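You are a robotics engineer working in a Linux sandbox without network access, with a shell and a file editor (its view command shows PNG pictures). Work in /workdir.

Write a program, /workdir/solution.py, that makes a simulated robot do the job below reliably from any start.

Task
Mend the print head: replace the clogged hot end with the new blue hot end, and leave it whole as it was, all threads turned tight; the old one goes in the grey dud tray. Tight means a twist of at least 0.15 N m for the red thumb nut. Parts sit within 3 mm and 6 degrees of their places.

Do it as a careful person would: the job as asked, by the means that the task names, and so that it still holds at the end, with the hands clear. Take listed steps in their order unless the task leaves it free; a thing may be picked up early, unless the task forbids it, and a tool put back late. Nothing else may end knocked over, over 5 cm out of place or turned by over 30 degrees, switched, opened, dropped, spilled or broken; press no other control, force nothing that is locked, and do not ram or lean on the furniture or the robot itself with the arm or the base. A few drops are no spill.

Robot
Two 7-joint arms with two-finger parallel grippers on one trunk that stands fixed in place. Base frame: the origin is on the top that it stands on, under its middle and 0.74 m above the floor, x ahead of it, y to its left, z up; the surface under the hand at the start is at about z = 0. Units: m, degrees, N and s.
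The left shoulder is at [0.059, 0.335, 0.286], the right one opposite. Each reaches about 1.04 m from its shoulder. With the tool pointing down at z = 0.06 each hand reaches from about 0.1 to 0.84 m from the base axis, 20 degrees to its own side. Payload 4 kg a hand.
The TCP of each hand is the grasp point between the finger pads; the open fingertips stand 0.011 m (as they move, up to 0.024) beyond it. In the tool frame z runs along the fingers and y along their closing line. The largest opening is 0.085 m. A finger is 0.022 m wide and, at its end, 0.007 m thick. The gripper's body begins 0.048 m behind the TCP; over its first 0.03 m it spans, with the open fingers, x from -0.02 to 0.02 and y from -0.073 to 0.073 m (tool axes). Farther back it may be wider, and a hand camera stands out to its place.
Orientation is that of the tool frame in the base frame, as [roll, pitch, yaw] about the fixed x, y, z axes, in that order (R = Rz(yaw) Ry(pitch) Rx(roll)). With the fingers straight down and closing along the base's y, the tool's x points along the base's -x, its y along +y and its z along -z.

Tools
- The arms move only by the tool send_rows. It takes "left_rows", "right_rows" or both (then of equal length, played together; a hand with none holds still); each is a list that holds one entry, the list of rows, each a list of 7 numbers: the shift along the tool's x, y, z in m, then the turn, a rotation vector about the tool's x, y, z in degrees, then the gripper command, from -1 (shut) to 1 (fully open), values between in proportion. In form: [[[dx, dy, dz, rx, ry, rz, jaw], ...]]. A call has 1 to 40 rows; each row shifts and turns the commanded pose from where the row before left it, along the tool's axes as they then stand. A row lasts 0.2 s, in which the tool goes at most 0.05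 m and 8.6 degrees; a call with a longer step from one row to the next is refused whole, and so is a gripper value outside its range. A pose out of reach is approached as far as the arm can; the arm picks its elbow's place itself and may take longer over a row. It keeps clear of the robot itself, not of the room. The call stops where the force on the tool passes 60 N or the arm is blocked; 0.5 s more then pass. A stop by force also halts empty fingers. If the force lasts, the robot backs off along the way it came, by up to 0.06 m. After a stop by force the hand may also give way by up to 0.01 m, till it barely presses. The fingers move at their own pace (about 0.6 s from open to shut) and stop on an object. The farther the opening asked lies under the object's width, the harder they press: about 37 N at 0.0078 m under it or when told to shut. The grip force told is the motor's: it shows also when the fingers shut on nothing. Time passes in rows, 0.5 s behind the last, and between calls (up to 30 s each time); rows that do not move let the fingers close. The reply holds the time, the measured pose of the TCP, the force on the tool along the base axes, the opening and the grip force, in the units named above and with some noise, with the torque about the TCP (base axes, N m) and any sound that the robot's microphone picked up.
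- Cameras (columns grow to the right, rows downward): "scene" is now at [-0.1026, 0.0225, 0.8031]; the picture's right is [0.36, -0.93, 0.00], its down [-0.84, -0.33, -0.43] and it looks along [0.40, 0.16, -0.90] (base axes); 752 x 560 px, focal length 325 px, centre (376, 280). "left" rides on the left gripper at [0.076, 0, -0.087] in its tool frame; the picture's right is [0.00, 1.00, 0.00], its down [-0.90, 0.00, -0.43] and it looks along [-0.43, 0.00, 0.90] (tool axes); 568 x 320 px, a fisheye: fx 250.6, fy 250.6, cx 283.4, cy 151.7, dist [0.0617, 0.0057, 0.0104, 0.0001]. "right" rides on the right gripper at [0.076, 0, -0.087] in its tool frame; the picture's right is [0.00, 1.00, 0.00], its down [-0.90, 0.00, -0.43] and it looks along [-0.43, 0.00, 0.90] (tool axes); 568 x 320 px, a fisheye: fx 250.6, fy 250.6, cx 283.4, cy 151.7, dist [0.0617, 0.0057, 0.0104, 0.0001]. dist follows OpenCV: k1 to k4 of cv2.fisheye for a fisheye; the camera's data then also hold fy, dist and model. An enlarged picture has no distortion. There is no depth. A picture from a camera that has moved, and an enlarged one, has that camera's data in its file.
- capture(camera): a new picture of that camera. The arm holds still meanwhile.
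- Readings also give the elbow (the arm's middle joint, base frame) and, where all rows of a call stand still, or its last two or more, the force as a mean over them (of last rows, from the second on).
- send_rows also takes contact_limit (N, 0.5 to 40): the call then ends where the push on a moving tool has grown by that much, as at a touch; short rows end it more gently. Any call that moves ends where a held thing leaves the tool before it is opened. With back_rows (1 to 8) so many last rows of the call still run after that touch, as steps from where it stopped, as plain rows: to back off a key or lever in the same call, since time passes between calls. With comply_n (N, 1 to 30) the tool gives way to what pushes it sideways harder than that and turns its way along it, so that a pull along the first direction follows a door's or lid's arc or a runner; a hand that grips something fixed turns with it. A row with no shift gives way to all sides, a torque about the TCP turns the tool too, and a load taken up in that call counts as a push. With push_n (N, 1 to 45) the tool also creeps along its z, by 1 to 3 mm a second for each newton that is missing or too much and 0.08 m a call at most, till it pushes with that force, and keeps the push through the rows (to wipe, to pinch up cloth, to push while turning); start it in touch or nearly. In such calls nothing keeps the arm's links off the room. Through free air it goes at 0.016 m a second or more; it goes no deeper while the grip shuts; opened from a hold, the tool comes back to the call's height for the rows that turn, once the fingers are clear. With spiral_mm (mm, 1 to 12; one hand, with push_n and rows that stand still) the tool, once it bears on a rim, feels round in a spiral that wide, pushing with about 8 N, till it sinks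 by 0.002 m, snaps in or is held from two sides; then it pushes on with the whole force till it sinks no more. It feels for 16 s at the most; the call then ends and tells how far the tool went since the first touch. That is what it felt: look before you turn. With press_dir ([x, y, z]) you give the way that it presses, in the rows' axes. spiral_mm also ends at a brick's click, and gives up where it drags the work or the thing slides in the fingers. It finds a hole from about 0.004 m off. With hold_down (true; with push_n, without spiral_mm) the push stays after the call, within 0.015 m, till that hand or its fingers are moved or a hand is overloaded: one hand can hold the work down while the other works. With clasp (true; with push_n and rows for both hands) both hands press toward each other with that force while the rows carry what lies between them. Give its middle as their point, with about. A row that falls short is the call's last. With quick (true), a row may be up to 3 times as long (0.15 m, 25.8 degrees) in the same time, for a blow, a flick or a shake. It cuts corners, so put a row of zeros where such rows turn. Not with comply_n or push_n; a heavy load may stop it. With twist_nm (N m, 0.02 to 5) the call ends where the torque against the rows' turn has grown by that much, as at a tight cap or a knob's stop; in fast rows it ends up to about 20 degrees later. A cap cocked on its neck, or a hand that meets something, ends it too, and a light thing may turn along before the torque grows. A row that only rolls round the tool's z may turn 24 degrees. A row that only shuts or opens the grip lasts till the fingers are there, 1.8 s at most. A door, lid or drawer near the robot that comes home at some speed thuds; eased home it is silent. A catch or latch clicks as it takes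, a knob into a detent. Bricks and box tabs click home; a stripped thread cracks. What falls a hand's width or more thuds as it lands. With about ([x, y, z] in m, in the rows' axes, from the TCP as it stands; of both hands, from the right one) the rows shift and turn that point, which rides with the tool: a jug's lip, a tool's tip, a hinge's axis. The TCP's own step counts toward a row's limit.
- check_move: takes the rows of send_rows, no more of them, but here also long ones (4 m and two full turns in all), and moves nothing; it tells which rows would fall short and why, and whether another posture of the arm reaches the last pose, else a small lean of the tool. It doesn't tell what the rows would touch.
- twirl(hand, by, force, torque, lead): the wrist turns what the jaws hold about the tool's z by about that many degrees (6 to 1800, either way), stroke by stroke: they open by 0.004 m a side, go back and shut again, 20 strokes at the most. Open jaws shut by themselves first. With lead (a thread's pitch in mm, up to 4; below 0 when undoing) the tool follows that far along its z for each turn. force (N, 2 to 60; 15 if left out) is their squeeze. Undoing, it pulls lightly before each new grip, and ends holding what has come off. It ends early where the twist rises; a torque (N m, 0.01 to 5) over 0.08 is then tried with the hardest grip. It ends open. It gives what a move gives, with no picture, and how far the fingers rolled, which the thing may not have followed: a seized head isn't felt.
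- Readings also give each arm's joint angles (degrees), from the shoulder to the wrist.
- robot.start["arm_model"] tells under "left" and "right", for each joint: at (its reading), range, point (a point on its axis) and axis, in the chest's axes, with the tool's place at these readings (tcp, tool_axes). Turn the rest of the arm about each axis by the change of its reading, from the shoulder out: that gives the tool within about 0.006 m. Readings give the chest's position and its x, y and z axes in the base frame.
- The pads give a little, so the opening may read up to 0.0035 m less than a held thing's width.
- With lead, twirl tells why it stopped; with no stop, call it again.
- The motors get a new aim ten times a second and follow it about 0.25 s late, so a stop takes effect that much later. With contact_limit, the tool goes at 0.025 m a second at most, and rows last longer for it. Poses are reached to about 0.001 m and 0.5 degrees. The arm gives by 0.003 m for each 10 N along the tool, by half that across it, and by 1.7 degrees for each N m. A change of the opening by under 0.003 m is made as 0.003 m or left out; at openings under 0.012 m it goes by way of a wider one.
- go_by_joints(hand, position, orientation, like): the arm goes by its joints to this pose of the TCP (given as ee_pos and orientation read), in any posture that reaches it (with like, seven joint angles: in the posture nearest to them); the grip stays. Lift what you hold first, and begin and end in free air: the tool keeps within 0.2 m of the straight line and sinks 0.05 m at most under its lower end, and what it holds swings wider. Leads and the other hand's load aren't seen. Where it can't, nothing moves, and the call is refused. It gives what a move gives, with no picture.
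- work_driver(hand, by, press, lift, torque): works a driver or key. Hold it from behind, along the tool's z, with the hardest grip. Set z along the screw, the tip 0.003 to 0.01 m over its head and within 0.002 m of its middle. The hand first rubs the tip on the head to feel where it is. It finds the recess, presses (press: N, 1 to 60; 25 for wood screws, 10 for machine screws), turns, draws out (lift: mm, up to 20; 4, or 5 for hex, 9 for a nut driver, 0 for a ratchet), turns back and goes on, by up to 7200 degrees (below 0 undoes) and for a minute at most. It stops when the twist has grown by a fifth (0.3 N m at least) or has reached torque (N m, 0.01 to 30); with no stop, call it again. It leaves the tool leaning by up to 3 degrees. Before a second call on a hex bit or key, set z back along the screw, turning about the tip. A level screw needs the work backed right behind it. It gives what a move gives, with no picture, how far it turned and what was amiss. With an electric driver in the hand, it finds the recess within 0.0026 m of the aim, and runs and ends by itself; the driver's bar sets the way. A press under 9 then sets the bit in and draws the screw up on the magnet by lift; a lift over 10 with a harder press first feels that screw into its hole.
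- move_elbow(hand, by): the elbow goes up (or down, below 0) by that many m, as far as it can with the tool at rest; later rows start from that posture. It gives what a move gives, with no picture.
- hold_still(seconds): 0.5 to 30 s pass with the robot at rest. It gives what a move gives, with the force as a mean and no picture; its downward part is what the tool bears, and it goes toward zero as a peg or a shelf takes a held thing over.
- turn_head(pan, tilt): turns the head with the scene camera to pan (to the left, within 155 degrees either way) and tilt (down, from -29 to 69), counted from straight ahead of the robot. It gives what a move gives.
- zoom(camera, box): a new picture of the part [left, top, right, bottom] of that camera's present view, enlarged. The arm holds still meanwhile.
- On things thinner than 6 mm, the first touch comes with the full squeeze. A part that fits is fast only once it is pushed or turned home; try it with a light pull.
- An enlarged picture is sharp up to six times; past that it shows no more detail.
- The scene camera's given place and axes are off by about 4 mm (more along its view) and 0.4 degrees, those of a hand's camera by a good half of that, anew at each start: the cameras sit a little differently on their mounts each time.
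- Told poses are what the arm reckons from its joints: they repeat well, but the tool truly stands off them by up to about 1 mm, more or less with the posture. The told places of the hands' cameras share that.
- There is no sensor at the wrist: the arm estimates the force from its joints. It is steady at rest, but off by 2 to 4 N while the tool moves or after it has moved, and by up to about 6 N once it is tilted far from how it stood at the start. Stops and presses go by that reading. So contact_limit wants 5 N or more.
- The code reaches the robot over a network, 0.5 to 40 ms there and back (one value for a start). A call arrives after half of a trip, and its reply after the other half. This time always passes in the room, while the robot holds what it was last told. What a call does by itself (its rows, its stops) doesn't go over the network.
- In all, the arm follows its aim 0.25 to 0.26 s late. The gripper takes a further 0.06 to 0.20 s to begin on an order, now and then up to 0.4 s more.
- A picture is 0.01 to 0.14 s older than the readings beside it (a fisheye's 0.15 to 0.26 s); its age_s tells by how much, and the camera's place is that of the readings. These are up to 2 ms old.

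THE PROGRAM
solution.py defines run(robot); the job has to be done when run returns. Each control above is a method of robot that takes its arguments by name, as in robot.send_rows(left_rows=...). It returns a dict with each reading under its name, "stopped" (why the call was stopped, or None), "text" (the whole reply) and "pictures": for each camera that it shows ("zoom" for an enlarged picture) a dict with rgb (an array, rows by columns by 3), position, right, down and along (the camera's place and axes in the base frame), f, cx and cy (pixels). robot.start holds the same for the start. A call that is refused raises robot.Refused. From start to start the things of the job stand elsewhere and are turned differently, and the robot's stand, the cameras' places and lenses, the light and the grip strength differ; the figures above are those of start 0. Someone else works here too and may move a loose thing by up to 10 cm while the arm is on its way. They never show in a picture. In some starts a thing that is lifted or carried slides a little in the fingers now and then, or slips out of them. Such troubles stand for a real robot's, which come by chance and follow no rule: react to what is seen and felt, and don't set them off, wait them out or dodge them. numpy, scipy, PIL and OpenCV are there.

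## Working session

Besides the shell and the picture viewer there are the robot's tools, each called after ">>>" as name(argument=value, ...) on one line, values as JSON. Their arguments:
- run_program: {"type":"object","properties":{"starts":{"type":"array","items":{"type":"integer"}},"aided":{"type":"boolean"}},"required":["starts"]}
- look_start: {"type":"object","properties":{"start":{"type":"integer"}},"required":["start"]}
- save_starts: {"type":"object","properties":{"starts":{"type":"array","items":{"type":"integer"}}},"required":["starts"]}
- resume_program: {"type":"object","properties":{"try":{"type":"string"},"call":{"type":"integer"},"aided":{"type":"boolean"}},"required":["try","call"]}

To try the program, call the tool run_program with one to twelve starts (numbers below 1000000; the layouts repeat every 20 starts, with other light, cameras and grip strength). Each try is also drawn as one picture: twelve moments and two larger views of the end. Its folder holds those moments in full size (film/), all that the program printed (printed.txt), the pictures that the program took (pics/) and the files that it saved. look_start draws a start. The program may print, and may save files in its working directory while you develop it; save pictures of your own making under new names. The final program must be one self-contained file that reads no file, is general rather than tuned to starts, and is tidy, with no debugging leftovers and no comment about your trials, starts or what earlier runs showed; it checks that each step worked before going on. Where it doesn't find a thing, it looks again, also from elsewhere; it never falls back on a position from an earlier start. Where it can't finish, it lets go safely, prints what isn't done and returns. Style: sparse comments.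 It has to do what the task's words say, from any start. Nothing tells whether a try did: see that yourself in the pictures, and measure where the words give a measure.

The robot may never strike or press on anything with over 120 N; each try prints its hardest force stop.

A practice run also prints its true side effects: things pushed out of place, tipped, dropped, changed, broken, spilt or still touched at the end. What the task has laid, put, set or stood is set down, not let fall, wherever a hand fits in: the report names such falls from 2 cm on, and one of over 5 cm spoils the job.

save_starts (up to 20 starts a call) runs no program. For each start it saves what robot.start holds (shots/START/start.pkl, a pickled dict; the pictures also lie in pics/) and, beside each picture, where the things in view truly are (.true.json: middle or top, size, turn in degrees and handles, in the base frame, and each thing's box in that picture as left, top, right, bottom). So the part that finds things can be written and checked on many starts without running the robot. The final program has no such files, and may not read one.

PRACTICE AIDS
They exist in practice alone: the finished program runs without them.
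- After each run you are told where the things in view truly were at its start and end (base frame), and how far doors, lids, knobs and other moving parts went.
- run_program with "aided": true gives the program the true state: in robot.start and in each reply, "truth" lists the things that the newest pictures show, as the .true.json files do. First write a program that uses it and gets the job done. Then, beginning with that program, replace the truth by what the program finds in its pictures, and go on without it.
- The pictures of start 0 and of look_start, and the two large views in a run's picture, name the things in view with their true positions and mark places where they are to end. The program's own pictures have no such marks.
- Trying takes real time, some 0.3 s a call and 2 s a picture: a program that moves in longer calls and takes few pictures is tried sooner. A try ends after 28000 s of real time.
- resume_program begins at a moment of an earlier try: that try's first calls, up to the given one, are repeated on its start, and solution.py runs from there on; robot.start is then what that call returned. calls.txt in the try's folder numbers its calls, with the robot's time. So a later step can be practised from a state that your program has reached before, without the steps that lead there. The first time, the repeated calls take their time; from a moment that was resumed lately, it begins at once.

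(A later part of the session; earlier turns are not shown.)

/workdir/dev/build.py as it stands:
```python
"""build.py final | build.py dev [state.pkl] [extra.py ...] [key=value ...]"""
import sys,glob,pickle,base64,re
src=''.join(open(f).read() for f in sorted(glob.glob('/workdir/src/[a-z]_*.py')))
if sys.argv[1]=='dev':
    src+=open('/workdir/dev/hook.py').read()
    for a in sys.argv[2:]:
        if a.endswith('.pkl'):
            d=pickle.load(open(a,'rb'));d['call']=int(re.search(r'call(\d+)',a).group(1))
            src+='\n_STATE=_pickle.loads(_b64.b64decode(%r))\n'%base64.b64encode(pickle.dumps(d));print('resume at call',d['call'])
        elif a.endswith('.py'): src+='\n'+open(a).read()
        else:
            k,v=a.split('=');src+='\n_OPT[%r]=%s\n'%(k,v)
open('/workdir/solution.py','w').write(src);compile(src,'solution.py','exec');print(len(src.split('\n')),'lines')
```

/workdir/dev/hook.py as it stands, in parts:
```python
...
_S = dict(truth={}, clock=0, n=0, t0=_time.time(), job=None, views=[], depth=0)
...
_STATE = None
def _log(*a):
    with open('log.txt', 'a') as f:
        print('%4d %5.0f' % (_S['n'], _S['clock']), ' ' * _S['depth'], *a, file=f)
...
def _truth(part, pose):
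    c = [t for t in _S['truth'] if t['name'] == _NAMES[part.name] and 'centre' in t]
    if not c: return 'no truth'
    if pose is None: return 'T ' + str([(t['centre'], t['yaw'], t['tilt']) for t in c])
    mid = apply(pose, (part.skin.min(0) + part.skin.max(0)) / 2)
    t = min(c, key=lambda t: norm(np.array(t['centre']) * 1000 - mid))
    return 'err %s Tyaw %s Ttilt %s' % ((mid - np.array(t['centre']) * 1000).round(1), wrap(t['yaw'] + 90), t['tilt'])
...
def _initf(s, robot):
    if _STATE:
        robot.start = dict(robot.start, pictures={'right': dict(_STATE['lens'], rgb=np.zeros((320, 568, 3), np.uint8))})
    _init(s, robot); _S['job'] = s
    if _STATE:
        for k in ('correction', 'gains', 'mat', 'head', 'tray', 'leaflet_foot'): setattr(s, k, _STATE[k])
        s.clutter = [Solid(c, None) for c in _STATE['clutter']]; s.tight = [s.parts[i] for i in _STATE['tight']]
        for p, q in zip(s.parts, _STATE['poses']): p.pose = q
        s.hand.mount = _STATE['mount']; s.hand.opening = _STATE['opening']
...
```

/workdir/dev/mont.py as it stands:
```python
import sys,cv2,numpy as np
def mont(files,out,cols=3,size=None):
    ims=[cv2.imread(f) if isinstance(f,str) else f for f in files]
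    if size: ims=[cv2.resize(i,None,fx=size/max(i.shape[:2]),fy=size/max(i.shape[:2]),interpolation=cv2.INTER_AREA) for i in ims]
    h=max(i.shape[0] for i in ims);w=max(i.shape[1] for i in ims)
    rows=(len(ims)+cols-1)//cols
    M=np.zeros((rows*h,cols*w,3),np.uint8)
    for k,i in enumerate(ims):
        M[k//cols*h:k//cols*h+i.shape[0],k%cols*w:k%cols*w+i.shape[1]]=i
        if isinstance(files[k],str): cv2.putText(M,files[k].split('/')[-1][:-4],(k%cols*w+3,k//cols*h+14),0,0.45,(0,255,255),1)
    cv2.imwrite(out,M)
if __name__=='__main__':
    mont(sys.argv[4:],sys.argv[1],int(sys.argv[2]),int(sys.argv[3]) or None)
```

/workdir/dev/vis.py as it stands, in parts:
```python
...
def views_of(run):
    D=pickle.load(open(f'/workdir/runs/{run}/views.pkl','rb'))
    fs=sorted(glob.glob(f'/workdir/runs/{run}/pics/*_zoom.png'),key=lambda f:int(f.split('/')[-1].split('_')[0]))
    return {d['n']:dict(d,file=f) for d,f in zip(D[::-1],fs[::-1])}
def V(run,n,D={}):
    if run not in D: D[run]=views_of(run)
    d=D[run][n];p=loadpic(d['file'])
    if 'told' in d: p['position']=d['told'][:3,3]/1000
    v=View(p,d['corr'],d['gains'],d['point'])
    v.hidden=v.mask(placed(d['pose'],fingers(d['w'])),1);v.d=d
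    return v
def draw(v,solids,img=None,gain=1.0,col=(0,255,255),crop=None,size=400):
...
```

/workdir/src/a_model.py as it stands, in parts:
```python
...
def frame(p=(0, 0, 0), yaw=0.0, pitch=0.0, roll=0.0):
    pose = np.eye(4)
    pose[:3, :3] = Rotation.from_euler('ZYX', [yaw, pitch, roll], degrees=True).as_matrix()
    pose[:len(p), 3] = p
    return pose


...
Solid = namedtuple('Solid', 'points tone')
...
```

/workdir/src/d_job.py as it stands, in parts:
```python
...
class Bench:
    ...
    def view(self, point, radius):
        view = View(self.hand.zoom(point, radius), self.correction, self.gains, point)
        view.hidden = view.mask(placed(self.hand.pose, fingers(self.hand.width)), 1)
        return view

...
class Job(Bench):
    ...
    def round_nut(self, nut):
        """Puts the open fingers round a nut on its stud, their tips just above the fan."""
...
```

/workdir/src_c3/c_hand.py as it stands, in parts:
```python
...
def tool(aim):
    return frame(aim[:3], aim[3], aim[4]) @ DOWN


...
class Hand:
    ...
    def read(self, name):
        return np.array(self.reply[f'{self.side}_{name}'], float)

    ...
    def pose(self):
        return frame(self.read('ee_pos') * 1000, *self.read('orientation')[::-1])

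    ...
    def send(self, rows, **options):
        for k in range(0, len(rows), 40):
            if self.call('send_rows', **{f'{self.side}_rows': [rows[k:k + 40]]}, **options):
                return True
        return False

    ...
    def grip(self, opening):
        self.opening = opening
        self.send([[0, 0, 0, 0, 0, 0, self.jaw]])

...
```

```bash
cd /workdir; cat > dev/show.py <<'E'
"""show.py size run:n[:crop] ..."""
exec(open('/workdir/dev/vis.py').read())
size=int(sys.argv[1]); ims=[]
for a in sys.argv[2:]:
    a=a.split(':'); D=views_of(a[0]); n=max(k for k in D if k<=int(a[1])); v=V(a[0],n)
    ims.append(draw(v,[Solid(v.d['point'][None],None)],crop=int(a[2]) if len(a)>2 else 70,size=size,col=None,gain=1.3))
mont(ims,'v/a.png',min(len(ims),max(1,1600//size)),size)
E
python -c "
exec(open('dev/vis.py').read())
print(sorted(views_of('020_start28'))[-30:]); print(len(views_of('020_start22')), sorted(views_of('020_start22'))[:50])"; ls runs/020_start22/pics | wc -l; python dev/show.py 400 020_start28:194 020_start28:197 020_start28:201 020_start28:204 020_start28:103:35 020_start28:172:60
```

```text
[107, 110, 168, 172, 175, 178, 195, 198, 201, 204, 207, 210, 213, 216, 219, 222, 225, 228, 231, 234, 237, 240, 243, 246, 249, 252, 255, 258, 261, 264]
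418 [8, 11, 15, 22, 26, 29, 32, 93, 97, 101, 104, 108, 111, 114, 118, 121, 174, 178, 196, 199, 203, 206, 225, 228, 231, 234, 237, 241, 245, 248, 251, 254, 258, 261, 264, 268, 271, 274, 277, 280, 283, 287, 291, 294, 297, 300, 304, 307, 311, 316]
844
```

View /workdir/v/a.png

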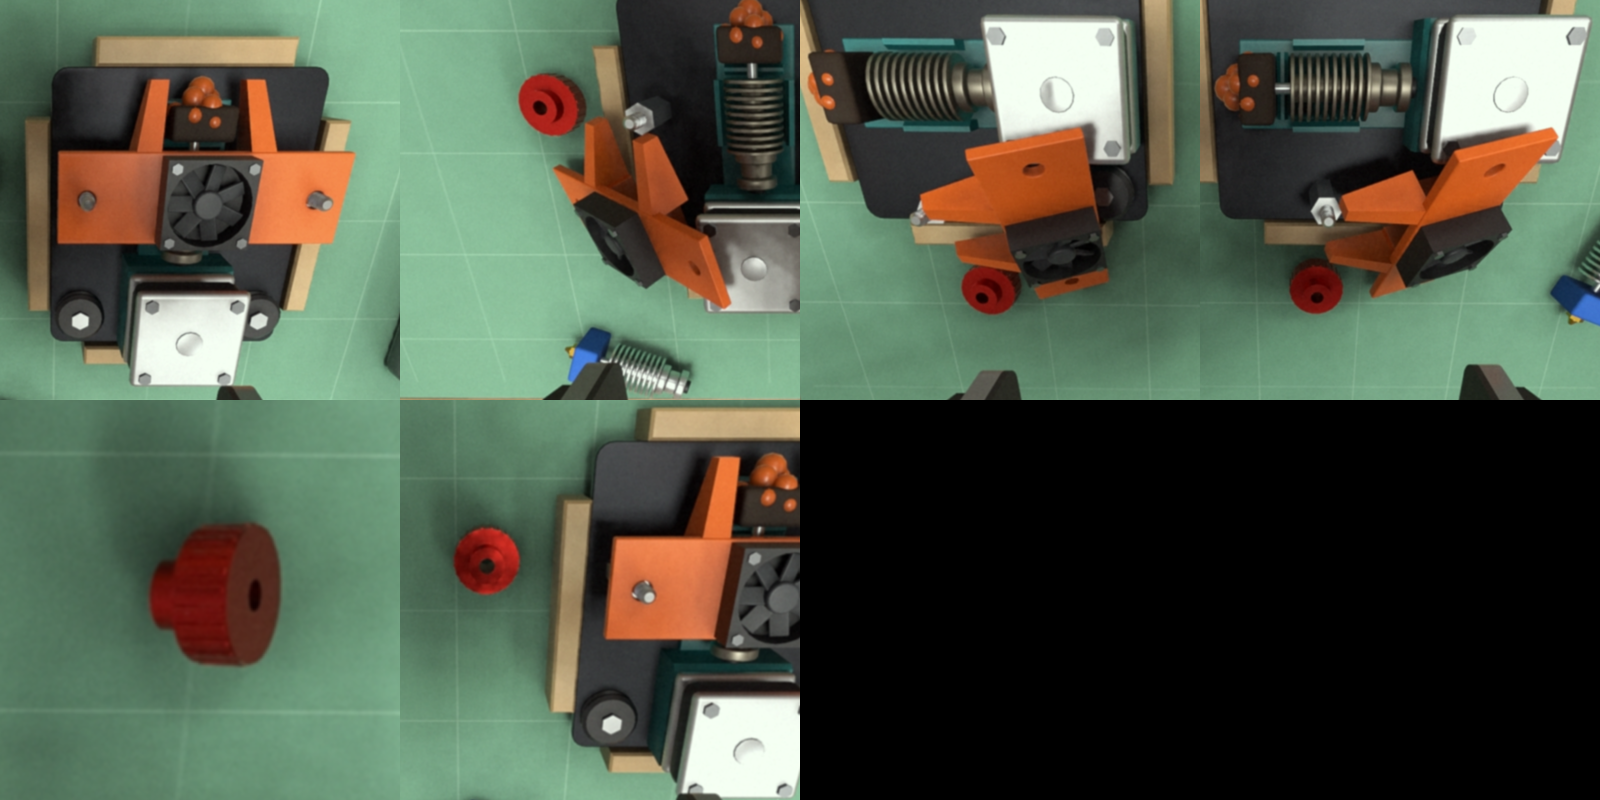

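```bash
cd /workdir; cat > dev/lg.sh <<'E'
#!/bin/bash
# lg.sh run from to width
grep -v "=survey\| post \|spin\|=feel\|=calib\|spot_head\|=find_posts\|^ *[0-9]* *[0-9]* *\(set_aside\|unscrew\|tighten\) \|come off" /workdir/runs/$1/log.txt | sed 's/  */ /g; s/stopped in row.*the held thing left the tool.*/NATURAL SLIP/; s/ *it slipped out of the fingers//' | awk -v a=$2 -v b=$3 '$1>=a && $1<=b' | cut -c1-${4:-150}
E
chmod +x dev/lg.sh; dev/lg.sh 020_start31 80 720 | grep -v "=inspect\|=lower\|=pick"
```

```text
 81 167 DROP left nut at -2.6 49.1 91.5 ypr -48.4 0.0 0.2
 82 168 !! unscrew
 100 188 =locate left nut 262.9 126.5 18.5 ypr 5.5 33.3 -0.3 err [-2. -0.7 -3.4] Tyaw 65.0 Ttilt 180 
 100 188 #### step 2 real 399
 107 195 =locate right nut 279.1 -60.0 70.0 ypr 0.1 0.0 0.0 err [-0.9 -0. 1.5] Tyaw 0.0 Ttilt 0 
 159 322 DROP right nut at 0.6 -64.9 82.7 ypr -145.4 -0.1 0.1
 160 323 !! unscrew
 168 332 =locate right nut 278.6 -95.9 20.0 ypr -56.9 64.6 28.5 err [-0.5 -0.7 -2.4] Tyaw 102.0 Ttilt 63 
 169 332 pick right nut grip[ 278.9 -102.3 38.4 -87.9 15. ] o39 c-5.0
 196 373 =locate right nut 329.0 -127.9 23.0 ypr 106.6 0.0 0.0 err [-1. 0.1 0.5] Tyaw -65.0 Ttilt 0 
 196 373 #### step 3 real 938
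 202 380 =locate fan shroud 279.4 -20.2 58.0 ypr 0.5 0.0 0.0 err [-0.6 -0.3 1. ] Tyaw 0.0 Ttilt 0 
 203 380 pick fan shroud grip[ 279.4 -20.2 83.3 -179.5 0. ] o46 c-6.2
 213 395 DROP fan shroud at -1.6 -14.2 82.3 ypr 0.4 0.0 0.0
 214 396 !! set_aside
 223 409 =locate fan shroud 279.6 -20.6 58.0 ypr 0.1 0.0 0.0 err [-0.4 -0.6 1. ] Tyaw 0.0 Ttilt 0 
 224 409 pick fan shroud grip[ 279.6 -20.6 83.3 -179.9 0. ] o46 c-6.2
 247 444 =locate fan shroud 260.3 -149.7 27.0 ypr -0.2 0.0 0.0 err [-0.7 0.4 1. ] Tyaw 0.0 Ttilt 0 
 247 444 #### step 4 real 1101
 253 452 =locate clogged hot end 279.3 -20.3 42.0 ypr 0.7 0.0 0.0 err [-2.2 -0.4 1. ] Tyaw 1.0 Ttilt 0 
 257 456 pick clogged hot end grip[259.3 -20.6 63.8 0.7 0. ] o38 c-9.9
 268 471 DROP clogged hot end at 9.7 23.2 90.2 ypr -12.2 -0.0 -0.1
 276 479 =locate clogged hot end 270.4 5.8 42.0 ypr -36.8 0.0 0.0 err [-2. 1.1 -2. ] Tyaw -126.0 Ttilt 90 
 281 483 pick clogged hot end grip[252. 19.5 63.8 -36.8 0. ] o38 c-7.1
 302 509 =locate clogged hot end 221.0 76.8 22.0 ypr -37.3 0.0 0.0 err [-2.4 1.1 1. ] Tyaw 53.0 Ttilt 90 
 306 514 pick clogged hot end grip[205.1 88.9 43.8 -37.3 0. ] o38 c-10.2
 335 550 =locate clogged hot end 334.6 152.7 26.0 ypr -89.4 0.0 0.0 err [-0.4 1.2 1. ] Tyaw 1.0 Ttilt 90 
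 335 550 #### step 5 real 1279
 345 565 =locate new hot end 387.0 -230.5 22.0 ypr -146.4 0.0 0.0 err [-0.3 1. 1. ] Tyaw -146.0 Ttilt 0 
 354 581 pick new hot end grip[ 403.6 -219.4 43.8 -146.4 0. ] o38 c-10.4
 364 593 insert new hot end 279.0 -20.0 42.0 ypr 0.0 0.0 0.0 None
 366 594 =look_at_held 0.60 inhand 19.5 0.0 -21.5 ypr 0.4 0.3 -0.1 err [0.3 0.8 1. ] Tyaw -146.0 Ttilt 0 c1.00 
 367 595 >> send_rows [0.404, -0.2194, 0.0759] 0.0 [-2.8, -0.8, -3.3] NATURAL SLIP
 367 595 !! insert
 374 605 =locate new hot end 393.8 -227.1 22.0 ypr -145.9 0.0 0.0 err [-0.4 0.4 1. ] Tyaw -146.0 Ttilt 0 
 380 614 pick new hot end grip[ 410.4 -215.9 44.8 -145.9 0. ] o38 c-9.4
 386 625 insert new hot end 279.0 -20.0 42.0 ypr 0.2 0.0 0.0 None
 388 626 =look_at_held 0.38 inhand 19.8 -0.1 -22.5 ypr 0.2 -0.1 -0.0 err [-0.4 0.7 1. ] Tyaw -146.0 Ttilt 0 c1.00 
 390 628 >> send_rows [0.3904, -0.1903, 0.0764] 0.0 [-2.2, -2.0, -0.8] NATURAL SLIP
 390 628 DROP new hot end at 98.8 -186.5 52.9 ypr -126.8 -0.1 0.1
 391 629 !! insert
 398 638 =locate new hot end 405.4 -241.2 22.0 ypr -138.9 0.0 0.0 err [-0.2 0.7 1. ] Tyaw -142.0 Ttilt 90 
 408 659 pick new hot end grip[ 420.5 -228.1 43.8 -318.9 0. ] o38 c-6.0
 416 678 insert new hot end 279.1 -20.2 42.0 ypr 0.2 0.0 0.0 None
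 418 679 =look_at_held 0.53 inhand -19.6 0.3 -21.7 ypr 179.7 0.1 -0.1 err [0.3 0.9 1. ] Tyaw -133.0 Ttilt 89 c1.00 
 422 686 =look_at_held 1.01 inhand -20.6 -0.2 -21.7 ypr 180.0 0.1 -0.1 err [-0.2 0.1 3.6] Tyaw 88.0 Ttilt 90 c1.00 
 422 686 !! insert the new hot end has slid in the fingers
 435 706 =locate new hot end 217.1 80.7 22.0 ypr 0.4 0.0 0.0 err [-1.4 -0.3 1. ] Tyaw 90.0 Ttilt 90 
 442 713 pick new hot end grip[197.1 80.6 43.8 0.4 0. ] o38 c-10.0
 451 723 insert new hot end 279.0 -20.2 42.0 ypr 0.0 0.0 0.0 None
 453 724 =look_at_held 0.40 inhand 20.3 0.1 -21.5 ypr -0.2 -0.1 -0.1 err [-1.1 -1. 1. ] Tyaw -21.0 Ttilt 90 c1.00 
 454 726 >> send_rows [0.1972, 0.0807, 0.0762] 0.0 [-2.3, 0.3, -4.2] NATURAL SLIP
 454 726 !! insert
 461 732 =locate new hot end 212.3 80.6 22.0 ypr -0.9 0.0 0.0 err [-1.2 -0.3 1. ] Tyaw -178.0 Ttilt 90 
 471 751 pick new hot end grip[192.3 80.9 43.8 -0.9 0. ] o38 c-10.0
 481 762 insert new hot end 278.8 -20.4 42.0 ypr 0.1 0.0 0.0 None
 483 764 =look_at_held 0.48 inhand 20.6 0.3 -21.7 ypr 0.9 -0.0 0.3 err [-1.2 -0.8 1. ] Tyaw 173.0 Ttilt 91 c1.00 
 487 768 =look_at_held 0.09 inhand 20.6 0.3 -21.7 ypr 0.8 -0.0 0.3 err [-1.4 -0.7 1.1] Tyaw 163.0 Ttilt 90 c1.00 
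 497 780 =insert dz -0.23 
 505 788 =locate new hot end 278.8 -19.6 42.0 ypr 1.3 0.0 0.0 err [-1.7 0.3 1. ] Tyaw 116.0 Ttilt 90 
 505 788 #### step 6 real 1681
 511 793 =locate fan shroud 260.2 -149.6 27.0 ypr 0.0 0.0 0.0 err [-0.8 0.4 1. ] Tyaw 0.0 Ttilt 0 
 520 807 pick fan shroud grip[ 260.2 -149.6 52.3 -90. 0. ] o46 c-10.3
 530 819 insert fan shroud 279.0 -19.9 58.0 ypr 0.1 0.0 0.0 None
 532 820 =look_at_held 1.08 inhand 0.9 -0.0 -25.3 ypr 90.0 0.0 0.1 err [-0.7 -0.4 0.3] Tyaw 0.0 Ttilt 0 c0.80 
 534 824 DROP fan shroud at -0.1 0.8 81.9 ypr -0.1 0.0 0.4
 535 825 !! insert
 542 833 =locate fan shroud 278.5 -24.6 69.5 ypr 0.6 0.0 0.0 err [-0.5 -0.7 0.5] Tyaw 0.0 Ttilt 2 
 542 833 pick fan shroud grip[278.5 -24.6 94.8 -89.4 0. ] o46 c-10.3
 566 863 =locate fan shroud 261.6 -149.6 27.0 ypr 0.9 0.0 0.0 err [-1.4 0.2 1. ] Tyaw 1.0 Ttilt 0 
 572 871 pick fan shroud grip[ 261.6 -149.6 52.3 -89.1 0. ] o46 c-10.3
 581 881 insert fan shroud 278.9 -20.1 58.0 ypr 0.2 0.0 0.0 None
 583 882 =look_at_held 1.10 inhand 0.9 0.0 -26.0 ypr 90.5 -0.0 0.1 err [-1.2 -0.4 0.2] Tyaw 1.0 Ttilt 0 c0.84 
 587 887 =look_at_held 0.92 inhand 0.2 -0.0 -25.5 ypr 90.5 -0.0 0.1 err [-0.6 -0.5 0.1] Tyaw 0.0 Ttilt 0 c0.70 
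 587 887 !! insert the fan shroud has slid in the fingers
 599 903 =locate fan shroud 260.9 -149.8 27.0 ypr 0.0 0.0 0.0 err [-1.1 0.2 1. ] Tyaw 0.0 Ttilt 0 
 605 911 pick fan shroud grip[ 260.9 -149.8 52.3 -90. 0. ] o46 c-10.3
 612 919 insert fan shroud 279.0 -20.5 58.0 ypr 0.0 0.0 0.0 None
 614 920 =look_at_held 1.38 inhand 1.7 -0.0 -26.3 ypr 90.1 0.2 -0.4 err [-1. -1. 0.4] Tyaw 0.0 Ttilt 0 c0.84 
 615 922 >> send_rows [0.2614, -0.1495, 0.0848] 0.0 [-3.4, -1.0, -3.5] NATURAL SLIP
 615 922 !! insert
 622 930 =locate fan shroud 260.4 -149.6 27.0 ypr 0.4 0.0 0.0 err [-1.6 0.3 1. ] Tyaw 0.0 Ttilt 0 
 628 938 pick fan shroud grip[ 260.4 -149.6 52.3 -89.6 0. ] o46 c-10.3
 635 947 insert fan shroud 279.0 -20.3 58.0 ypr 0.3 0.0 0.0 None
 637 948 =look_at_held 1.16 inhand 1.0 -0.0 -26.3 ypr 90.1 0.3 -0.1 err [-0.4 -0.6 0.2] Tyaw 0.0 Ttilt 0 c0.84 
 641 953 =look_at_held 0.85 inhand 0.3 -0.1 -25.9 ypr 90.2 0.3 -0.1 err [-0.5 -0. 0.3] Tyaw 0.0 Ttilt 0 c0.71 
 650 963 =insert dz -0.28 
 658 972 =locate fan shroud 279.3 -20.6 58.0 ypr 0.2 0.0 0.0 err [-0.7 -0.7 1. ] Tyaw 0.0 Ttilt 0 
 658 972 #### step 7 real 1990
 664 980 =locate left nut 262.7 126.0 18.9 ypr 2.5 34.2 4.8 err [-2.3 -0.8 -3. ] Tyaw 65.0 Ttilt 180 
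 665 980 pick left nut grip[ 266.9 125.5 37.2 -186. -15. ] o39 c-7.9
 689 1018 =locate left nut 256.0 125.2 18.5 ypr -50.8 26.9 -19.1 err [-1.8 -0.4 -3.5] Tyaw 63.0 Ttilt 180 
 689 1018 pick left nut grip[ 255. 125.5 37.5 -193.4 0. ] o39 c-10.1
 713 1057 =locate left nut 254.6 124.6 19.1 ypr -49.1 26.3 -17.8 err [-2.2 0.1 -2.9] Tyaw 55.0 Ttilt 180 
 713 1057 pick left nut grip[ 253.6 124.9 38.1 -193.2 0. ] o39 c-10.1
```

```bash
cd /workdir; dev/lg.sh 020_start26 75 420 | grep -v "=inspect\|=lower\|=pick\|####" | cut -c1-135; echo ...; dev/lg.sh 020_start26 640 930 | grep -v "=inspect\|=lower\|=pick\|look_at" | cut -c1-190 | head -40
```

```text
 83 167 DROP left nut at -1.2 43.0 90.8 ypr -7.0 0.0 0.0
 84 168 !! unscrew
 93 178 =locate left nut 279.9 70.6 74.7 ypr 3.9 0.0 0.0 err [-0.1 0.6 1.2] Tyaw -137.0 Ttilt 0 
 107 261 >> twirl [0.2804, 0.0695, 0.0955] 0.0337 [-0.7, -1.7, -0.7] fingers rolled: -448.0 | strokes: 8
 109 337 >> twirl [0.2794, 0.07, 0.0942] 0.0357 [-1.3, -0.6, 2.0] fingers rolled: -397.0 | strokes: 9
 111 384 >> twirl [0.2791, 0.0699, 0.0943] 0.0357 [0.7, 0.3, 0.9] fingers rolled: -269.0 | strokes: 6 | stopped: it turns too hard, or 
 115 452 >> twirl [0.2796, 0.07, 0.0964] 0.0364 [1.1, -0.8, 2.4] fingers rolled: -720.0 | strokes: 6
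 117 509 >> twirl [0.2791, 0.0697, 0.0939] 0.0357 [0.9, 0.6, 0.1] fingers rolled: -229.0 | strokes: 6 | stopped: it turns too hard, or 
 125 520 =locate left nut 279.3 69.9 74.4 ypr 3.0 0.0 0.0 err [-0.7 -0.1 0.9] Tyaw -138.0 Ttilt 0 
 151 569 =locate left nut 254.0 130.2 22.6 ypr -172.0 0.0 0.0 err [0. 0.2 0.1] Tyaw -8.0 Ttilt 0 
 158 575 =locate right nut 280.4 -10.0 69.6 ypr 0.5 0.0 0.0 err [-0.6 0. 1.1] Tyaw 1.0 Ttilt 0 
 214 705 DROP right nut at 0.4 -58.5 84.0 ypr -110.7 -0.1 -0.1
 215 706 !! unscrew
 235 727 =locate right nut 249.1 -153.6 22.2 ypr 115.0 52.2 -13.5 err [-0. 0.3 0.1] Tyaw -34.0 Ttilt 54 
 241 736 =locate fan shroud 279.6 30.1 57.6 ypr 0.6 0.0 0.0 err [-0.4 -0. 0.6] Tyaw 0.0 Ttilt 0 
 242 736 pick fan shroud grip[ 279.6 30.1 82.9 -179.4 0. ] o46 c-6.2
 254 753 DROP fan shroud at 43.0 -56.4 94.1 ypr 0.7 0.1 0.1
 255 754 !! set_aside
 264 768 =locate fan shroud 311.3 -35.4 41.1 ypr -21.2 26.8 27.5 err [-0.5 -0.1 -0.3] Tyaw -34.0 Ttilt 38 
 265 768 pick fan shroud grip[ 311.2 -41. 66.4 -111.2 0. ] o46 c-6.4
 272 779 !! pick the fingers missed the fan shroud
 272 779 !! set_aside the fingers missed the fan shroud
 279 788 =locate fan shroud 311.7 -35.1 42.0 ypr -20.5 26.6 27.9 err [-0.2 0.1 0.5] Tyaw -34.0 Ttilt 38 
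 280 788 pick fan shroud grip[ 311.7 -40.8 66.3 -290.5 0. ] o46 c-4.6
 291 808 !! pick the fingers missed the fan shroud
 291 808 !! set_aside the fingers missed the fan shroud
 301 827 =locate fan shroud 312.2 -35.4 41.8 ypr -20.5 25.8 28.0 err [-0.7 0.8 0.2] Tyaw -34.0 Ttilt 37 
 302 827 pick fan shroud grip[ 293.9 -63.3 46.8 -110.5 0. ] o48 c4.6
 309 839 >> send_rows [0.2994, -0.0712, 0.0585] 0.0483 [0.9, -1.1, 0.6] right hand out of reach, approached as far as the arm can: row 
 309 839 !! pick the fingers missed the fan shroud
 309 839 !! set_aside the fingers missed the fan shroud
 310 840 !! inspect the arm did not get where it was sent
 310 840 !! locate the arm did not get where it was sent
 317 850 =locate fan shroud 317.9 -37.0 40.5 ypr -8.2 30.7 26.7 err [-0.7 -0.1 -0.2] Tyaw -23.0 Ttilt 40 
 318 850 pick fan shroud grip[ 320.6 -34.3 64. -278.2 15. ] o46 c-7.5
 328 868 !! pick the fingers missed the fan shroud
 328 868 !! set_aside the fingers missed the fan shroud
 337 887 =locate fan shroud 318.5 -38.2 40.2 ypr -3.7 28.8 26.6 err [-0.4 -0.2 -0.9] Tyaw -17.0 Ttilt 39 
 338 887 pick fan shroud grip[320.8 -35.4 63.7 -93.7 -15. ] o46 c-8.1
 347 899 !! pick the fingers missed the fan shroud
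 347 899 !! set_aside the fingers missed the fan shroud
 355 909 =locate fan shroud 314.8 -38.7 35.4 ypr 1.9 1.6 25.0 err [-0.3 0.2 0. ] Tyaw 1.0 Ttilt 25 
 355 909 pick fan shroud grip[315. -40.8 60.3 -88.1 0. ] o46 c-10.3
 377 937 =locate fan shroud 376.5 -94.9 26.6 ypr 1.0 0.0 0.0 err [-0.5 -0.1 0.6] Tyaw 1.0 Ttilt 0 
 383 946 =locate clogged hot end 280.3 30.4 41.6 ypr 0.7 0.0 0.0 err [-2.2 0.3 0.6] Tyaw 1.0 Ttilt 0 
 387 950 pick clogged hot end grip[260.3 30.1 63.4 0.7 0. ] o38 c-9.9
 396 964 DROP clogged hot end at 15.1 34.5 89.7 ypr -18.5 -0.2 0.1
 404 972 =locate clogged hot end 275.6 53.0 41.6 ypr -6.1 0.0 0.0 err [-1.9 -0.4 -2.4] Tyaw -21.0 Ttilt 65 
 408 976 pick clogged hot end grip[255.7 55.2 63.4 -6.1 0. ] o38 c-10.0
...
 656 1295 =locate left nut 255.2 129.8 22.6 ypr 16.6 0.0 0.0 err [ 0.2 -0.2 0.1] Tyaw -1.0 Ttilt 0 
 660 1298 pick left nut grip[ 255.2 129.8 41.3 -105. 0. ] o39 c-10.5
 668 1308 insert left nut 278.6 70.0 74.6 ypr 0.5 0.0 0.0 -116.47
 684 1323 =insert dz -0.60 
 696 1345 =locate left nut 279.4 70.2 73.9 ypr 13.3 0.0 0.0 err [-0.6 0.2 0.4] Tyaw -155.0 Ttilt 0 
 696 1345 #### step 8 real 2656
 703 1353 =locate right nut 248.9 -153.5 23.1 ypr 113.9 52.4 -14.7 err [-0.2 0.4 1. ] Tyaw -34.0 Ttilt 54 
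 704 1353 pick right nut grip[ 240.1 -143.8 36.6 -47.8 -45. ] o39 c-3.3
 720 1377 =locate right nut 241.6 -145.6 22.6 ypr 114.4 0.0 0.0 err [-0.4 0.4 0.1] Tyaw -25.0 Ttilt 0 
 723 1381 pick right nut grip[ 241.6 -145.6 41.3 -135. 0. ] o39 c-10.5
 732 1393 insert right nut 279.3 -9.8 74.6 ypr 0.5 0.0 0.0 -122.11
 736 1398 DROP right nut at 0.0 -39.2 90.9 ypr 127.4 0.2 -0.1
 737 1399 !! insert
 760 1429 =locate right nut 188.2 -94.4 18.4 ypr -45.2 32.9 -12.3 err [-1.7 1.4 -3.5] Tyaw 149.0 Ttilt 180 
 760 1429 pick right nut grip[ 187.1 -94. 37.5 -203.3 0. ] o39 c-10.1
 780 1466 =locate right nut 234.7 -95.7 17.2 ypr 2.2 25.8 -2.7 err [-0.8 1.1 -5. ] Tyaw 146.0 Ttilt 180 
 780 1466 pick right nut grip[ 233.8 -95.8 36.1 -171.6 0. ] o39 c-10.3
 807 1502 =locate right nut 232.2 -93.8 16.7 ypr 6.2 28.7 -5.0 err [-0.5 0.7 -5.4] Tyaw -33.0 Ttilt 180 
 807 1502 pick right nut grip[ 231.2 -94. 35.6 -163.4 0. ] o39 c-10.3
 833 1536 =locate right nut 228.2 -95.6 17.0 ypr 60.8 22.0 19.1 err [-0.4 0.8 -5. ] Tyaw 145.0 Ttilt 180 
 833 1536 pick right nut grip[ 227.3 -95.9 36. -161.8 0. ] o39 c-10.3
 857 1570 =locate right nut 227.6 -95.5 17.8 ypr -49.5 20.9 -24.6 err [-1.3 0.4 -4.2] Tyaw -39.0 Ttilt 180 
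 857 1570 pick right nut grip[ 226.5 -95.5 36.8 -177.4 0. ] o39 c-10.2
 885 1606 =locate right nut 225.0 -93.5 16.4 ypr -174.7 8.0 172.4 err [-0.5 -0. 0.9] Tyaw 172.0 Ttilt 180 
 886 1606 pick right nut grip[ 234.8 -91.1 38.7 -165. -45. ] o39 c7.5
 918 1649 >> send_rows [0.3569, -0.0631, 0.1091] 0.0853 [0.9, -0.3, -1.1] right hand out of reach, approached as far as the arm can: row 32 (row 32: j
 919 1650 >> send_rows [0.357, -0.063, 0.1091] 0.0853 [0.7, -0.5, -1.0] right hand out of reach, approached as far as the arm can: row 1 (row 1: joint
 919 1650 !! inspect the arm did not get where it was sent
 919 1650 !! locate the arm did not get where it was sent
 920 1650 >> send_rows [0.3562, -0.062, 0.109] 0.0853 [1.1, -0.6, -0.5] right hand out of reach, approached as far as the arm can: row 1 (row 1: joint
 920 1650 !! inspect the arm did not get where it was sent
 920 1650 !! locate the arm did not get where it was sent
 921 1651 >> send_rows [0.3555, -0.0602, 0.1091] 0.0853 [1.3, -0.6, 1.0] right hand out of reach, approached as far as the arm can: row 1 (row 1: join
 921 1651 !! inspect the arm did not get where it was sent
 921 1651 !! locate the arm did not get where it was sent
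 922 1652 >> send_rows [0.3543, -0.0597, 0.1088] 0.0853 [1.3, -1.6, 1.1] right hand out of reach, approached as far as the arm can: row 1 (row 1: join
 922 1652 !! inspect the arm did not get where it was sent
 922 1652 !! locate the arm did not get where it was sent
 922 1652 withdraw 
 924 1653 >> send_rows [0.3531, -0.0573, 0.1282] 0.0853 [1.1, -2.4, 0.6] right hand out of reach, approached as far as the arm can: row 1 (row 1: join
```

```bash
cd /workdir; dev/lg.sh 020_start26 93 152 330 | cut -c1-330; dev/lg.sh 020_start26 300 312 330 | grep ">>"; dev/lg.sh 020_start26 885 919 330; grep -h "=pick" runs/020_start26/log.txt | head -3; sed -n 900,922p runs/020_start26/calls.txt | cut -c1-200
```

```text
 93 178 =inspect [278.6 72.9 66.4] ['22:0.77', 'z75.2 p-18 r5'] 
 93 178 =locate left nut 279.9 70.6 74.7 ypr 3.9 0.0 0.0 err [-0.1 0.6 1.2] Tyaw -137.0 Ttilt 0 
 107 261 >> twirl [0.2804, 0.0695, 0.0955] 0.0337 [-0.7, -1.7, -0.7] fingers rolled: -448.0 | strokes: 8
 109 337 >> twirl [0.2794, 0.07, 0.0942] 0.0357 [-1.3, -0.6, 2.0] fingers rolled: -397.0 | strokes: 9
 111 384 >> twirl [0.2791, 0.0699, 0.0943] 0.0357 [0.7, 0.3, 0.9] fingers rolled: -269.0 | strokes: 6 | stopped: it turns too hard, or the strokes slip, at about 0.51 N m
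 115 452 >> twirl [0.2796, 0.07, 0.0964] 0.0364 [1.1, -0.8, 2.4] fingers rolled: -720.0 | strokes: 6
 117 509 >> twirl [0.2791, 0.0697, 0.0939] 0.0357 [0.9, 0.6, 0.1] fingers rolled: -229.0 | strokes: 6 | stopped: it turns too hard, or the strokes slip, at about 0.50 N m
 125 520 =inspect [279.9 70.6 74.7] ['1:0.80', 'z74.6 p-11 r-6'] 
 125 520 =locate left nut 279.3 69.9 74.4 ypr 3.0 0.0 0.0 err [-0.7 -0.1 0.9] Tyaw -138.0 Ttilt 0 
 143 559 =lower [-1.2 -0.1 -0.4 0. 0. ] at [255. 130. 41.8 -91.1 0. ] 
 151 569 =inspect [253.8 129.9 22.2] ['1:0.81', 'z22.8 p8 r6'] 
 151 569 =locate left nut 254.0 130.2 22.6 ypr -172.0 0.0 0.0 err [0. 0.2 0.1] Tyaw -8.0 Ttilt 0 
 151 569 #### step 2 real 1336
 309 839 >> send_rows [0.2994, -0.0712, 0.0585] 0.0483 [0.9, -1.1, 0.6] right hand out of reach, approached as far as the arm can: row 1 (row 1: the arm can't take that pose from this posture; short by 0.0 m and 3.0 degrees)
 885 1606 =inspect [229.9 -94.4 22.4] ['1:0.72', 'z16.5 p0 r-12', '23:0.75', 'z16.4 p8 r172'] 
 885 1606 =locate right nut 225.0 -93.5 16.4 ypr -174.7 8.0 172.4 err [-0.5 -0. 0.9] Tyaw 172.0 Ttilt 180 
 886 1606 pick right nut grip[ 234.8 -91.1 38.7 -165. -45. ] o39 c7.5
 896 1621 =pick w 22.1 
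 911 1634 =lower [ 0. -0.1 0.2 0.2 0. ] at [336.1 -91.2 32.2 -74.9 55. ] 
 918 1649 >> send_rows [0.3569, -0.0631, 0.1091] 0.0853 [0.9, -0.3, -1.1] right hand out of reach, approached as far as the arm can: row 32 (row 32: joint 5, 7 at its end (1 is at the shoulder); short by 0.002 m and 7.0 degrees)
 919 1650 >> send_rows [0.357, -0.063, 0.1091] 0.0853 [0.7, -0.5, -1.0] right hand out of reach, approached as far as the arm can: row 1 (row 1: joint 5, 7 at its end (1 is at the shoulder); short by 0.002 m and 7.0 degrees)
 919 1650 !! inspect the arm did not get where it was sent
 919 1650 !! locate the arm did not get where it was sent
 251   750    =pick w 29.9 
 364   920    =pick w 32.0 
 394   960   =pick w 22.1 
900 1621.0 s check_move
901 1621.1 s check_move
902 1621.1 s check_move
903 1621.1 s check_move
904 1621.1 s check_move
905 1621.1 s check_move
906 1621.2 s check_move
907 1622.7 s send_rows
908 1627.7 s send_rows
909 1631.5 s send_rows
910 1632.6 s send_rows
911 1633.5 s send_rows
912 1634.9 s move_elbow
913 1636.2 s send_rows
914 1639.5 s send_rows
915 1640.5 s hold_still
916 1640.6 s zoom
917 1641.8 s move_elbow
918 1648.8 s send_rows
919 1649.5 s send_rows
920 1650.2 s send_rows
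921 1651.0 s send_rows
922 1651.7 s send_rows
```

```bash
cd /workdir; for r in runs/01[78]_* runs/020_*; do grep -B3 "left the tool\|has slid\|not sit well" $r/log.txt | grep -v "^--" | awk -v r=${r#runs/} '/left the tool/{print r, $1, "SLIP", $5,$6,$7, "| prev:", p} /!! insert the.*(slid|sit well)/{print r,$1,"SLID", p} {if ($0 !~ />>/) p=substr($0,11,95)}' | sed 's/  */ /g'; done; grep -h "twirl" runs/020_start26/log.txt | sed -n 7,8p | cut -c1-200; python dev/show.py 400 020_start26:93:30 020_start26:125:30 020_start22:234 020_start22:237 020_start22:241 020_start26:261 020_start26:264 020_start26:355
```

```text
017_start0 291 SLID =look_at_held 1.57 inhand 20.1 -0.7 -22.2 ypr 0.0 -0.2 0.1 err [-0.1 -1. 0.1] Tyaw 0.0 Tt
017_start10 252 SLIP [0.4069, -0.1226, 0.0754] | prev: =look_at_held 0.11 inhand 20.8 0.1 -22.0 ypr -0.2 -0.3 -0.1 err [-0.1 -0.2 0.7] Tyaw -171.
017_start10 292 SLID =look_at_held 1.93 inhand 18.8 -0.3 -21.0 ypr 1.0 -0.0 0.1 err [-1.4 -0.5 -0. ] Tyaw -1.0 T
017_start10 424 SLID =look_at_held 1.02 inhand 0.1 -0.4 -18.3 ypr 111.2 0.2 0.3 err [-0.2 -0.5 0.7] Tyaw -146.0
017_start3 255 SLID =look_at_held 2.46 inhand 22.9 0.1 -21.9 ypr 0.9 -0.1 -0.1 err [ 0.7 -0.1 0.8] Tyaw 1.0 Tt
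017_start7 331 SLID =look_at_held 2.55 inhand 21.3 -0.2 -22.7 ypr -0.3 -0.1 0.0 err [ 0. -0.8 -0.3] Tyaw 90.0 
017_start7 416 SLID =look_at_held 1.05 inhand -1.0 1.1 -25.3 ypr 90.4 0.0 0.4 err [ 1.5 -0.1 4.4] Tyaw 0.0 Tti
017_start7 455 SLID =look_at_held 0.92 inhand -0.2 0.8 -25.9 ypr 89.8 -0.1 0.1 err [ 0.8 -0.9 -0. ] Tyaw 0.0 Tt
018_start37 156 SLIP [0.2806, -0.0992, 0.094] | prev: spin right nut -2230.00
020_start26 522 SLIP [0.3767, -0.095, 0.0851] | prev: =look_at_held 0.97 inhand 0.6 0.1 -25.9 ypr 90.0 0.1 0.1 err [-0.7 0.2 -0. ] Tyaw 1.0 Ttil
020_start31 367 SLIP [0.404, -0.2194, 0.0759] | prev: =look_at_held 0.60 inhand 19.5 0.0 -21.5 ypr 0.4 0.3 -0.1 err [0.3 0.8 1. ] Tyaw -146.0 Tti
020_start31 390 SLIP [0.3904, -0.1903, 0.0764] | prev: =look_at_held 0.38 inhand 19.8 -0.1 -22.5 ypr 0.2 -0.1 -0.0 err [-0.4 0.7 1. ] Tyaw -146.
020_start31 422 SLID =look_at_held 1.01 inhand -20.6 -0.2 -21.7 ypr 180.0 0.1 -0.1 err [-0.2 0.1 3.6] Tyaw 88.
020_start31 454 SLIP [0.1972, 0.0807, 0.0762] | prev: =look_at_held 0.40 inhand 20.3 0.1 -21.5 ypr -0.2 -0.1 -0.1 err [-1.1 -1. 1. ] Tyaw -21.0
020_start31 587 SLID =look_at_held 0.92 inhand 0.2 -0.0 -25.5 ypr 90.5 -0.0 0.1 err [-0.6 -0.5 0.1] Tyaw 0.0 Tt
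020_start31 615 SLIP [0.2614, -0.1495, 0.0848] | prev: =look_at_held 1.38 inhand 1.7 -0.0 -26.3 ypr 90.1 0.2 -0.4 err [-1. -1. 0.4] Tyaw 0.0 Tt
020_start31 886 SLIP [0.2542, 0.1246, 0.0722] | prev: =pick w 22.4 
 136   546   >> twirl [0.2795, 0.069, 0.0982] 0.0235 [-0.1, -1.1, 2.2] fingers rolled: -220.0 | strokes: 2 | stopped: it has come off its thread and is still held
 210   699   >> twirl [0.2807, -0.0106, 0.0978] 0.0241 [2.0, 0.2, 1.3] fingers rolled: -190.0 | strokes: 2 | stopped: it has come off its thread and is still held
```

View /workdir/v/a.png

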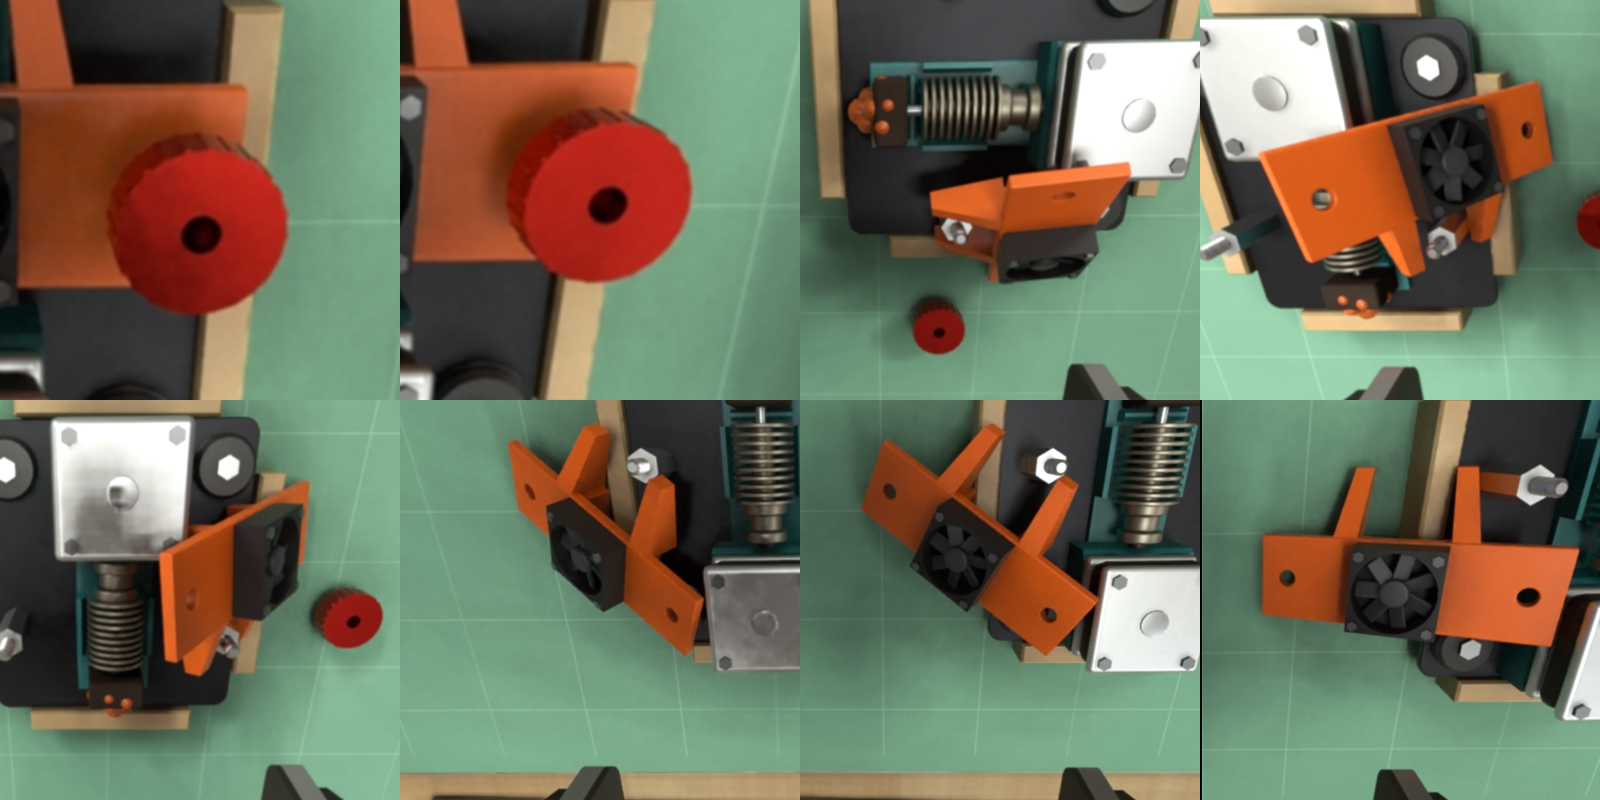

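```bash
cd /workdir; ls runs/020_start26/*.pkl | head -3; cp runs/020_start26/state1_call*.pkl v/state1_call93.pkl; cat > dev/x1.py <<'E'

def _steps(self):
    def go():
        hand = self.hand; nut = self.nuts[0]
        nut.pose = frame((279.9, 70.6, 74.7))
        self.round_nut(nut)
        _log(hand.read('joint angles'))
        hand.grip(17)
        for k in range(4):
            hand.send([[0, 0, -0.001, 0, 0, 0, hand.jaw], [0] * 6 + [hand.jaw], [0] * 6 + [hand.jaw]])
            _log('lift', hand.aim, hand.read('wrist_force'), hand.width)
        self.view(nut.pose[:3, 3], 60)
        _log(_truth(nut, None), [t for t in _S['truth'] if 'carriage' in t['name']])
        return True
    _S['step'] = 0
    yield 'x', go
Job.steps = _steps
Job.withdraw = lambda s: None
E
python dev/build.py dev v/state1_call93.pkl dev/x1.py
```

```text
runs/020_start26/state0_call0.pkl
runs/020_start26/state1_call24.pkl
runs/020_start26/state2_call151.pkl
resume at call 93
1363 lines
```

>>> resume_program(try="020_start26", call=93, aided=true)

```text
start 26: the program ran to its end; ended at 178 s after 0 calls; force stops 0; side effects: none; picture: runs/021_start26/film.png
truly, at the start (base frame, m): new blue hot end middle [0.326, -0.178, 0.021], turned -81.0 degrees; orange fan shroud middle [0.269, 0.03, 0.054], turned -90.0 degrees; red thumb nut middle [0.28, 0.07, 0.065], turned -90.0 degrees; red thumb nut middle [0.28, -0.01, 0.065], turned -90.0 degrees; clogged hot end middle [0.276, 0.03, 0.041], turned -90.0 degrees; dud tray top [0.335, 0.205, 0.014], turned -90.0 degrees; grey dud tray middle [0.335, 0.205, 0.023], turned -90.0 degrees; print head leaflet middle [0.564, 0.031, 0.133], turned -92.0 degrees; print head carriage middle [0.296,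 0.03, 0.044], turned -90.0 degrees; print head board middle [0.3, 0.03, 0.015], turned -90.0 degrees
truly, at the end (base frame, m): new blue hot end middle [0.326, -0.178, 0.021], turned -81.0 degrees; orange fan shroud middle [0.269, 0.03, 0.054], turned -90.0 degrees; red thumb nut middle [0.28, 0.07, 0.07], turned 133.0 degrees; red thumb nut middle [0.28, -0.01, 0.065], turned -90.0 degrees; clogged hot end middle [0.277, 0.03, 0.041], turned -90.0 degrees; dud tray top [0.335, 0.205, 0.014], turned -90.0 degrees; print head carriage middle [0.296, 0.03, 0.044], turned -90.0 degrees; print head board middle [0.3, 0.03, 0.015], turned -90.0 degrees; grey dud tray middle [0.335, 0.205, 0.023], turned -90.0 degrees; print head leaflet middle [0.564, 0.031, 0.133], turned -92.0 degrees
Traceback (most recent call last):
  File "solution.py", line 1338, in run
    try: _run(_Robot(robot))
         ~~~~^^^^^^^^^^^^^^^
  File "solution.py", line 1210, in run
    job = Job(robot)
  File "solution.py", line 1328, in _initf
    _init(s, robot); _S['job'] = s
    ~~~~~^^^^^^^^^^
  File "solution.py", line 901, in __init__
    self.robot, self.idle_hand = robot, Hand(robot, 'left')
                                        ~~~~^^^^^^^^^^^^^^^
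  File "solution.py", line 478, in __init__
    self.lens = robot.start['pictures'][side]
                ~~~~~~~~~~~~~~~~~~~~~~~^^^^^^
KeyError: 'left'
```

```bash
cd /workdir; python - <<'E'
p='/workdir/dev/hook.py'; s=open(p).read()
s=s.replace("pictures={'right': dict(_STATE['lens'], rgb=np.zeros((320, 568, 3), np.uint8))})","pictures={k: dict(_STATE['lens'], rgb=np.zeros((320, 568, 3), np.uint8)) for k in ('left', 'right')})")
open(p,'w').write(s)
E
python dev/build.py dev v/state1_call93.pkl dev/x1.py
```

```text
resume at call 93
1363 lines
```

>>> resume_program(try="020_start26", call=93, aided=true)

```text
start 26: the program ran to its end; ended at 193 s after 12 calls; force stops 0; side effects: ph nut0 is still touched; picture: runs/022_start26/film.png
truly, at the start (base frame, m): new blue hot end middle [0.326, -0.178, 0.021], turned -81.0 degrees; orange fan shroud middle [0.269, 0.03, 0.054], turned -90.0 degrees; red thumb nut middle [0.28, 0.07, 0.065], turned -90.0 degrees; red thumb nut middle [0.28, -0.01, 0.065], turned -90.0 degrees; clogged hot end middle [0.276, 0.03, 0.041], turned -90.0 degrees; dud tray top [0.335, 0.205, 0.014], turned -90.0 degrees; grey dud tray middle [0.335, 0.205, 0.023], turned -90.0 degrees; print head leaflet middle [0.564, 0.031, 0.133], turned -92.0 degrees; print head carriage middle [0.296, 0.03, 0.044], turned -90.0 degrees; print head board middle [0.3, 0.03, 0.015], turned -90.0 degrees
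truly, at the end (base frame, m): new blue hot end middle [0.326, -0.178, 0.021], turned -81.0 degrees; orange fan shroud middle [0.269, 0.03, 0.054], turned -90.0 degrees; red thumb nut middle [0.28, 0.071, 0.075], turned 132.0 degrees; red thumb nut middle [0.28, -0.01, 0.065], turned -90.0 degrees; clogged hot end middle [0.276, 0.03, 0.041], turned -90.0 degrees; dud tray top [0.335, 0.205, 0.014], turned -90.0 degrees; print head carriage middle [0.296, 0.03, 0.044], turned -90.0 degrees; print head board middle [0.3, 0.03, 0.015], turned -90.0 degrees; grey dud tray middle [0.335, 0.205, 0.023], turned -90.0 degrees; print head leaflet middle [0.564, 0.031, 0.133], turned -92.0 degrees
The print head is mended.
```

```bash
cd /workdir; cat $(ls -d runs/* | tail -1)/log.txt | cut -c1-300
```

```text
  93     0  #### step 1 real 2
  98   186  [ 66.   34.9   7.2 101.9  -5.9  43.6   7.9]
 100   188  lift [ 279.6   70.6   92.8 -116.3   -0.2] [ 3.6 -2.7  2.5] 22.4
 101   189  lift [ 279.5   71.1   95.2 -116.3    0. ] [ 1.6 -0.9  2.6] 22.4
 102   190  lift [ 279.7   70.9   96.1 -116.4   -0.1] [ 0.6 -0.6  2.4] 22.4
 103   192  lift [ 279.6   71.    97.1 -116.4   -0.1] [ 0.5 -1.2  2.8] 22.4
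 105   193  T [([0.28, 0.071, 0.075], 132.0, 0), ([0.28, -0.01, 0.065], -90.0, 0)] [{'name': 'print head carriage', 'centre': [0.296, 0.03, 0.044], 'size': [0.104, 0.116, 0.044], 'yaw': -90.0, 'tilt': 0, 'foot_top_z': [0.022, 0.066]}]
 105   193  end real 29
```

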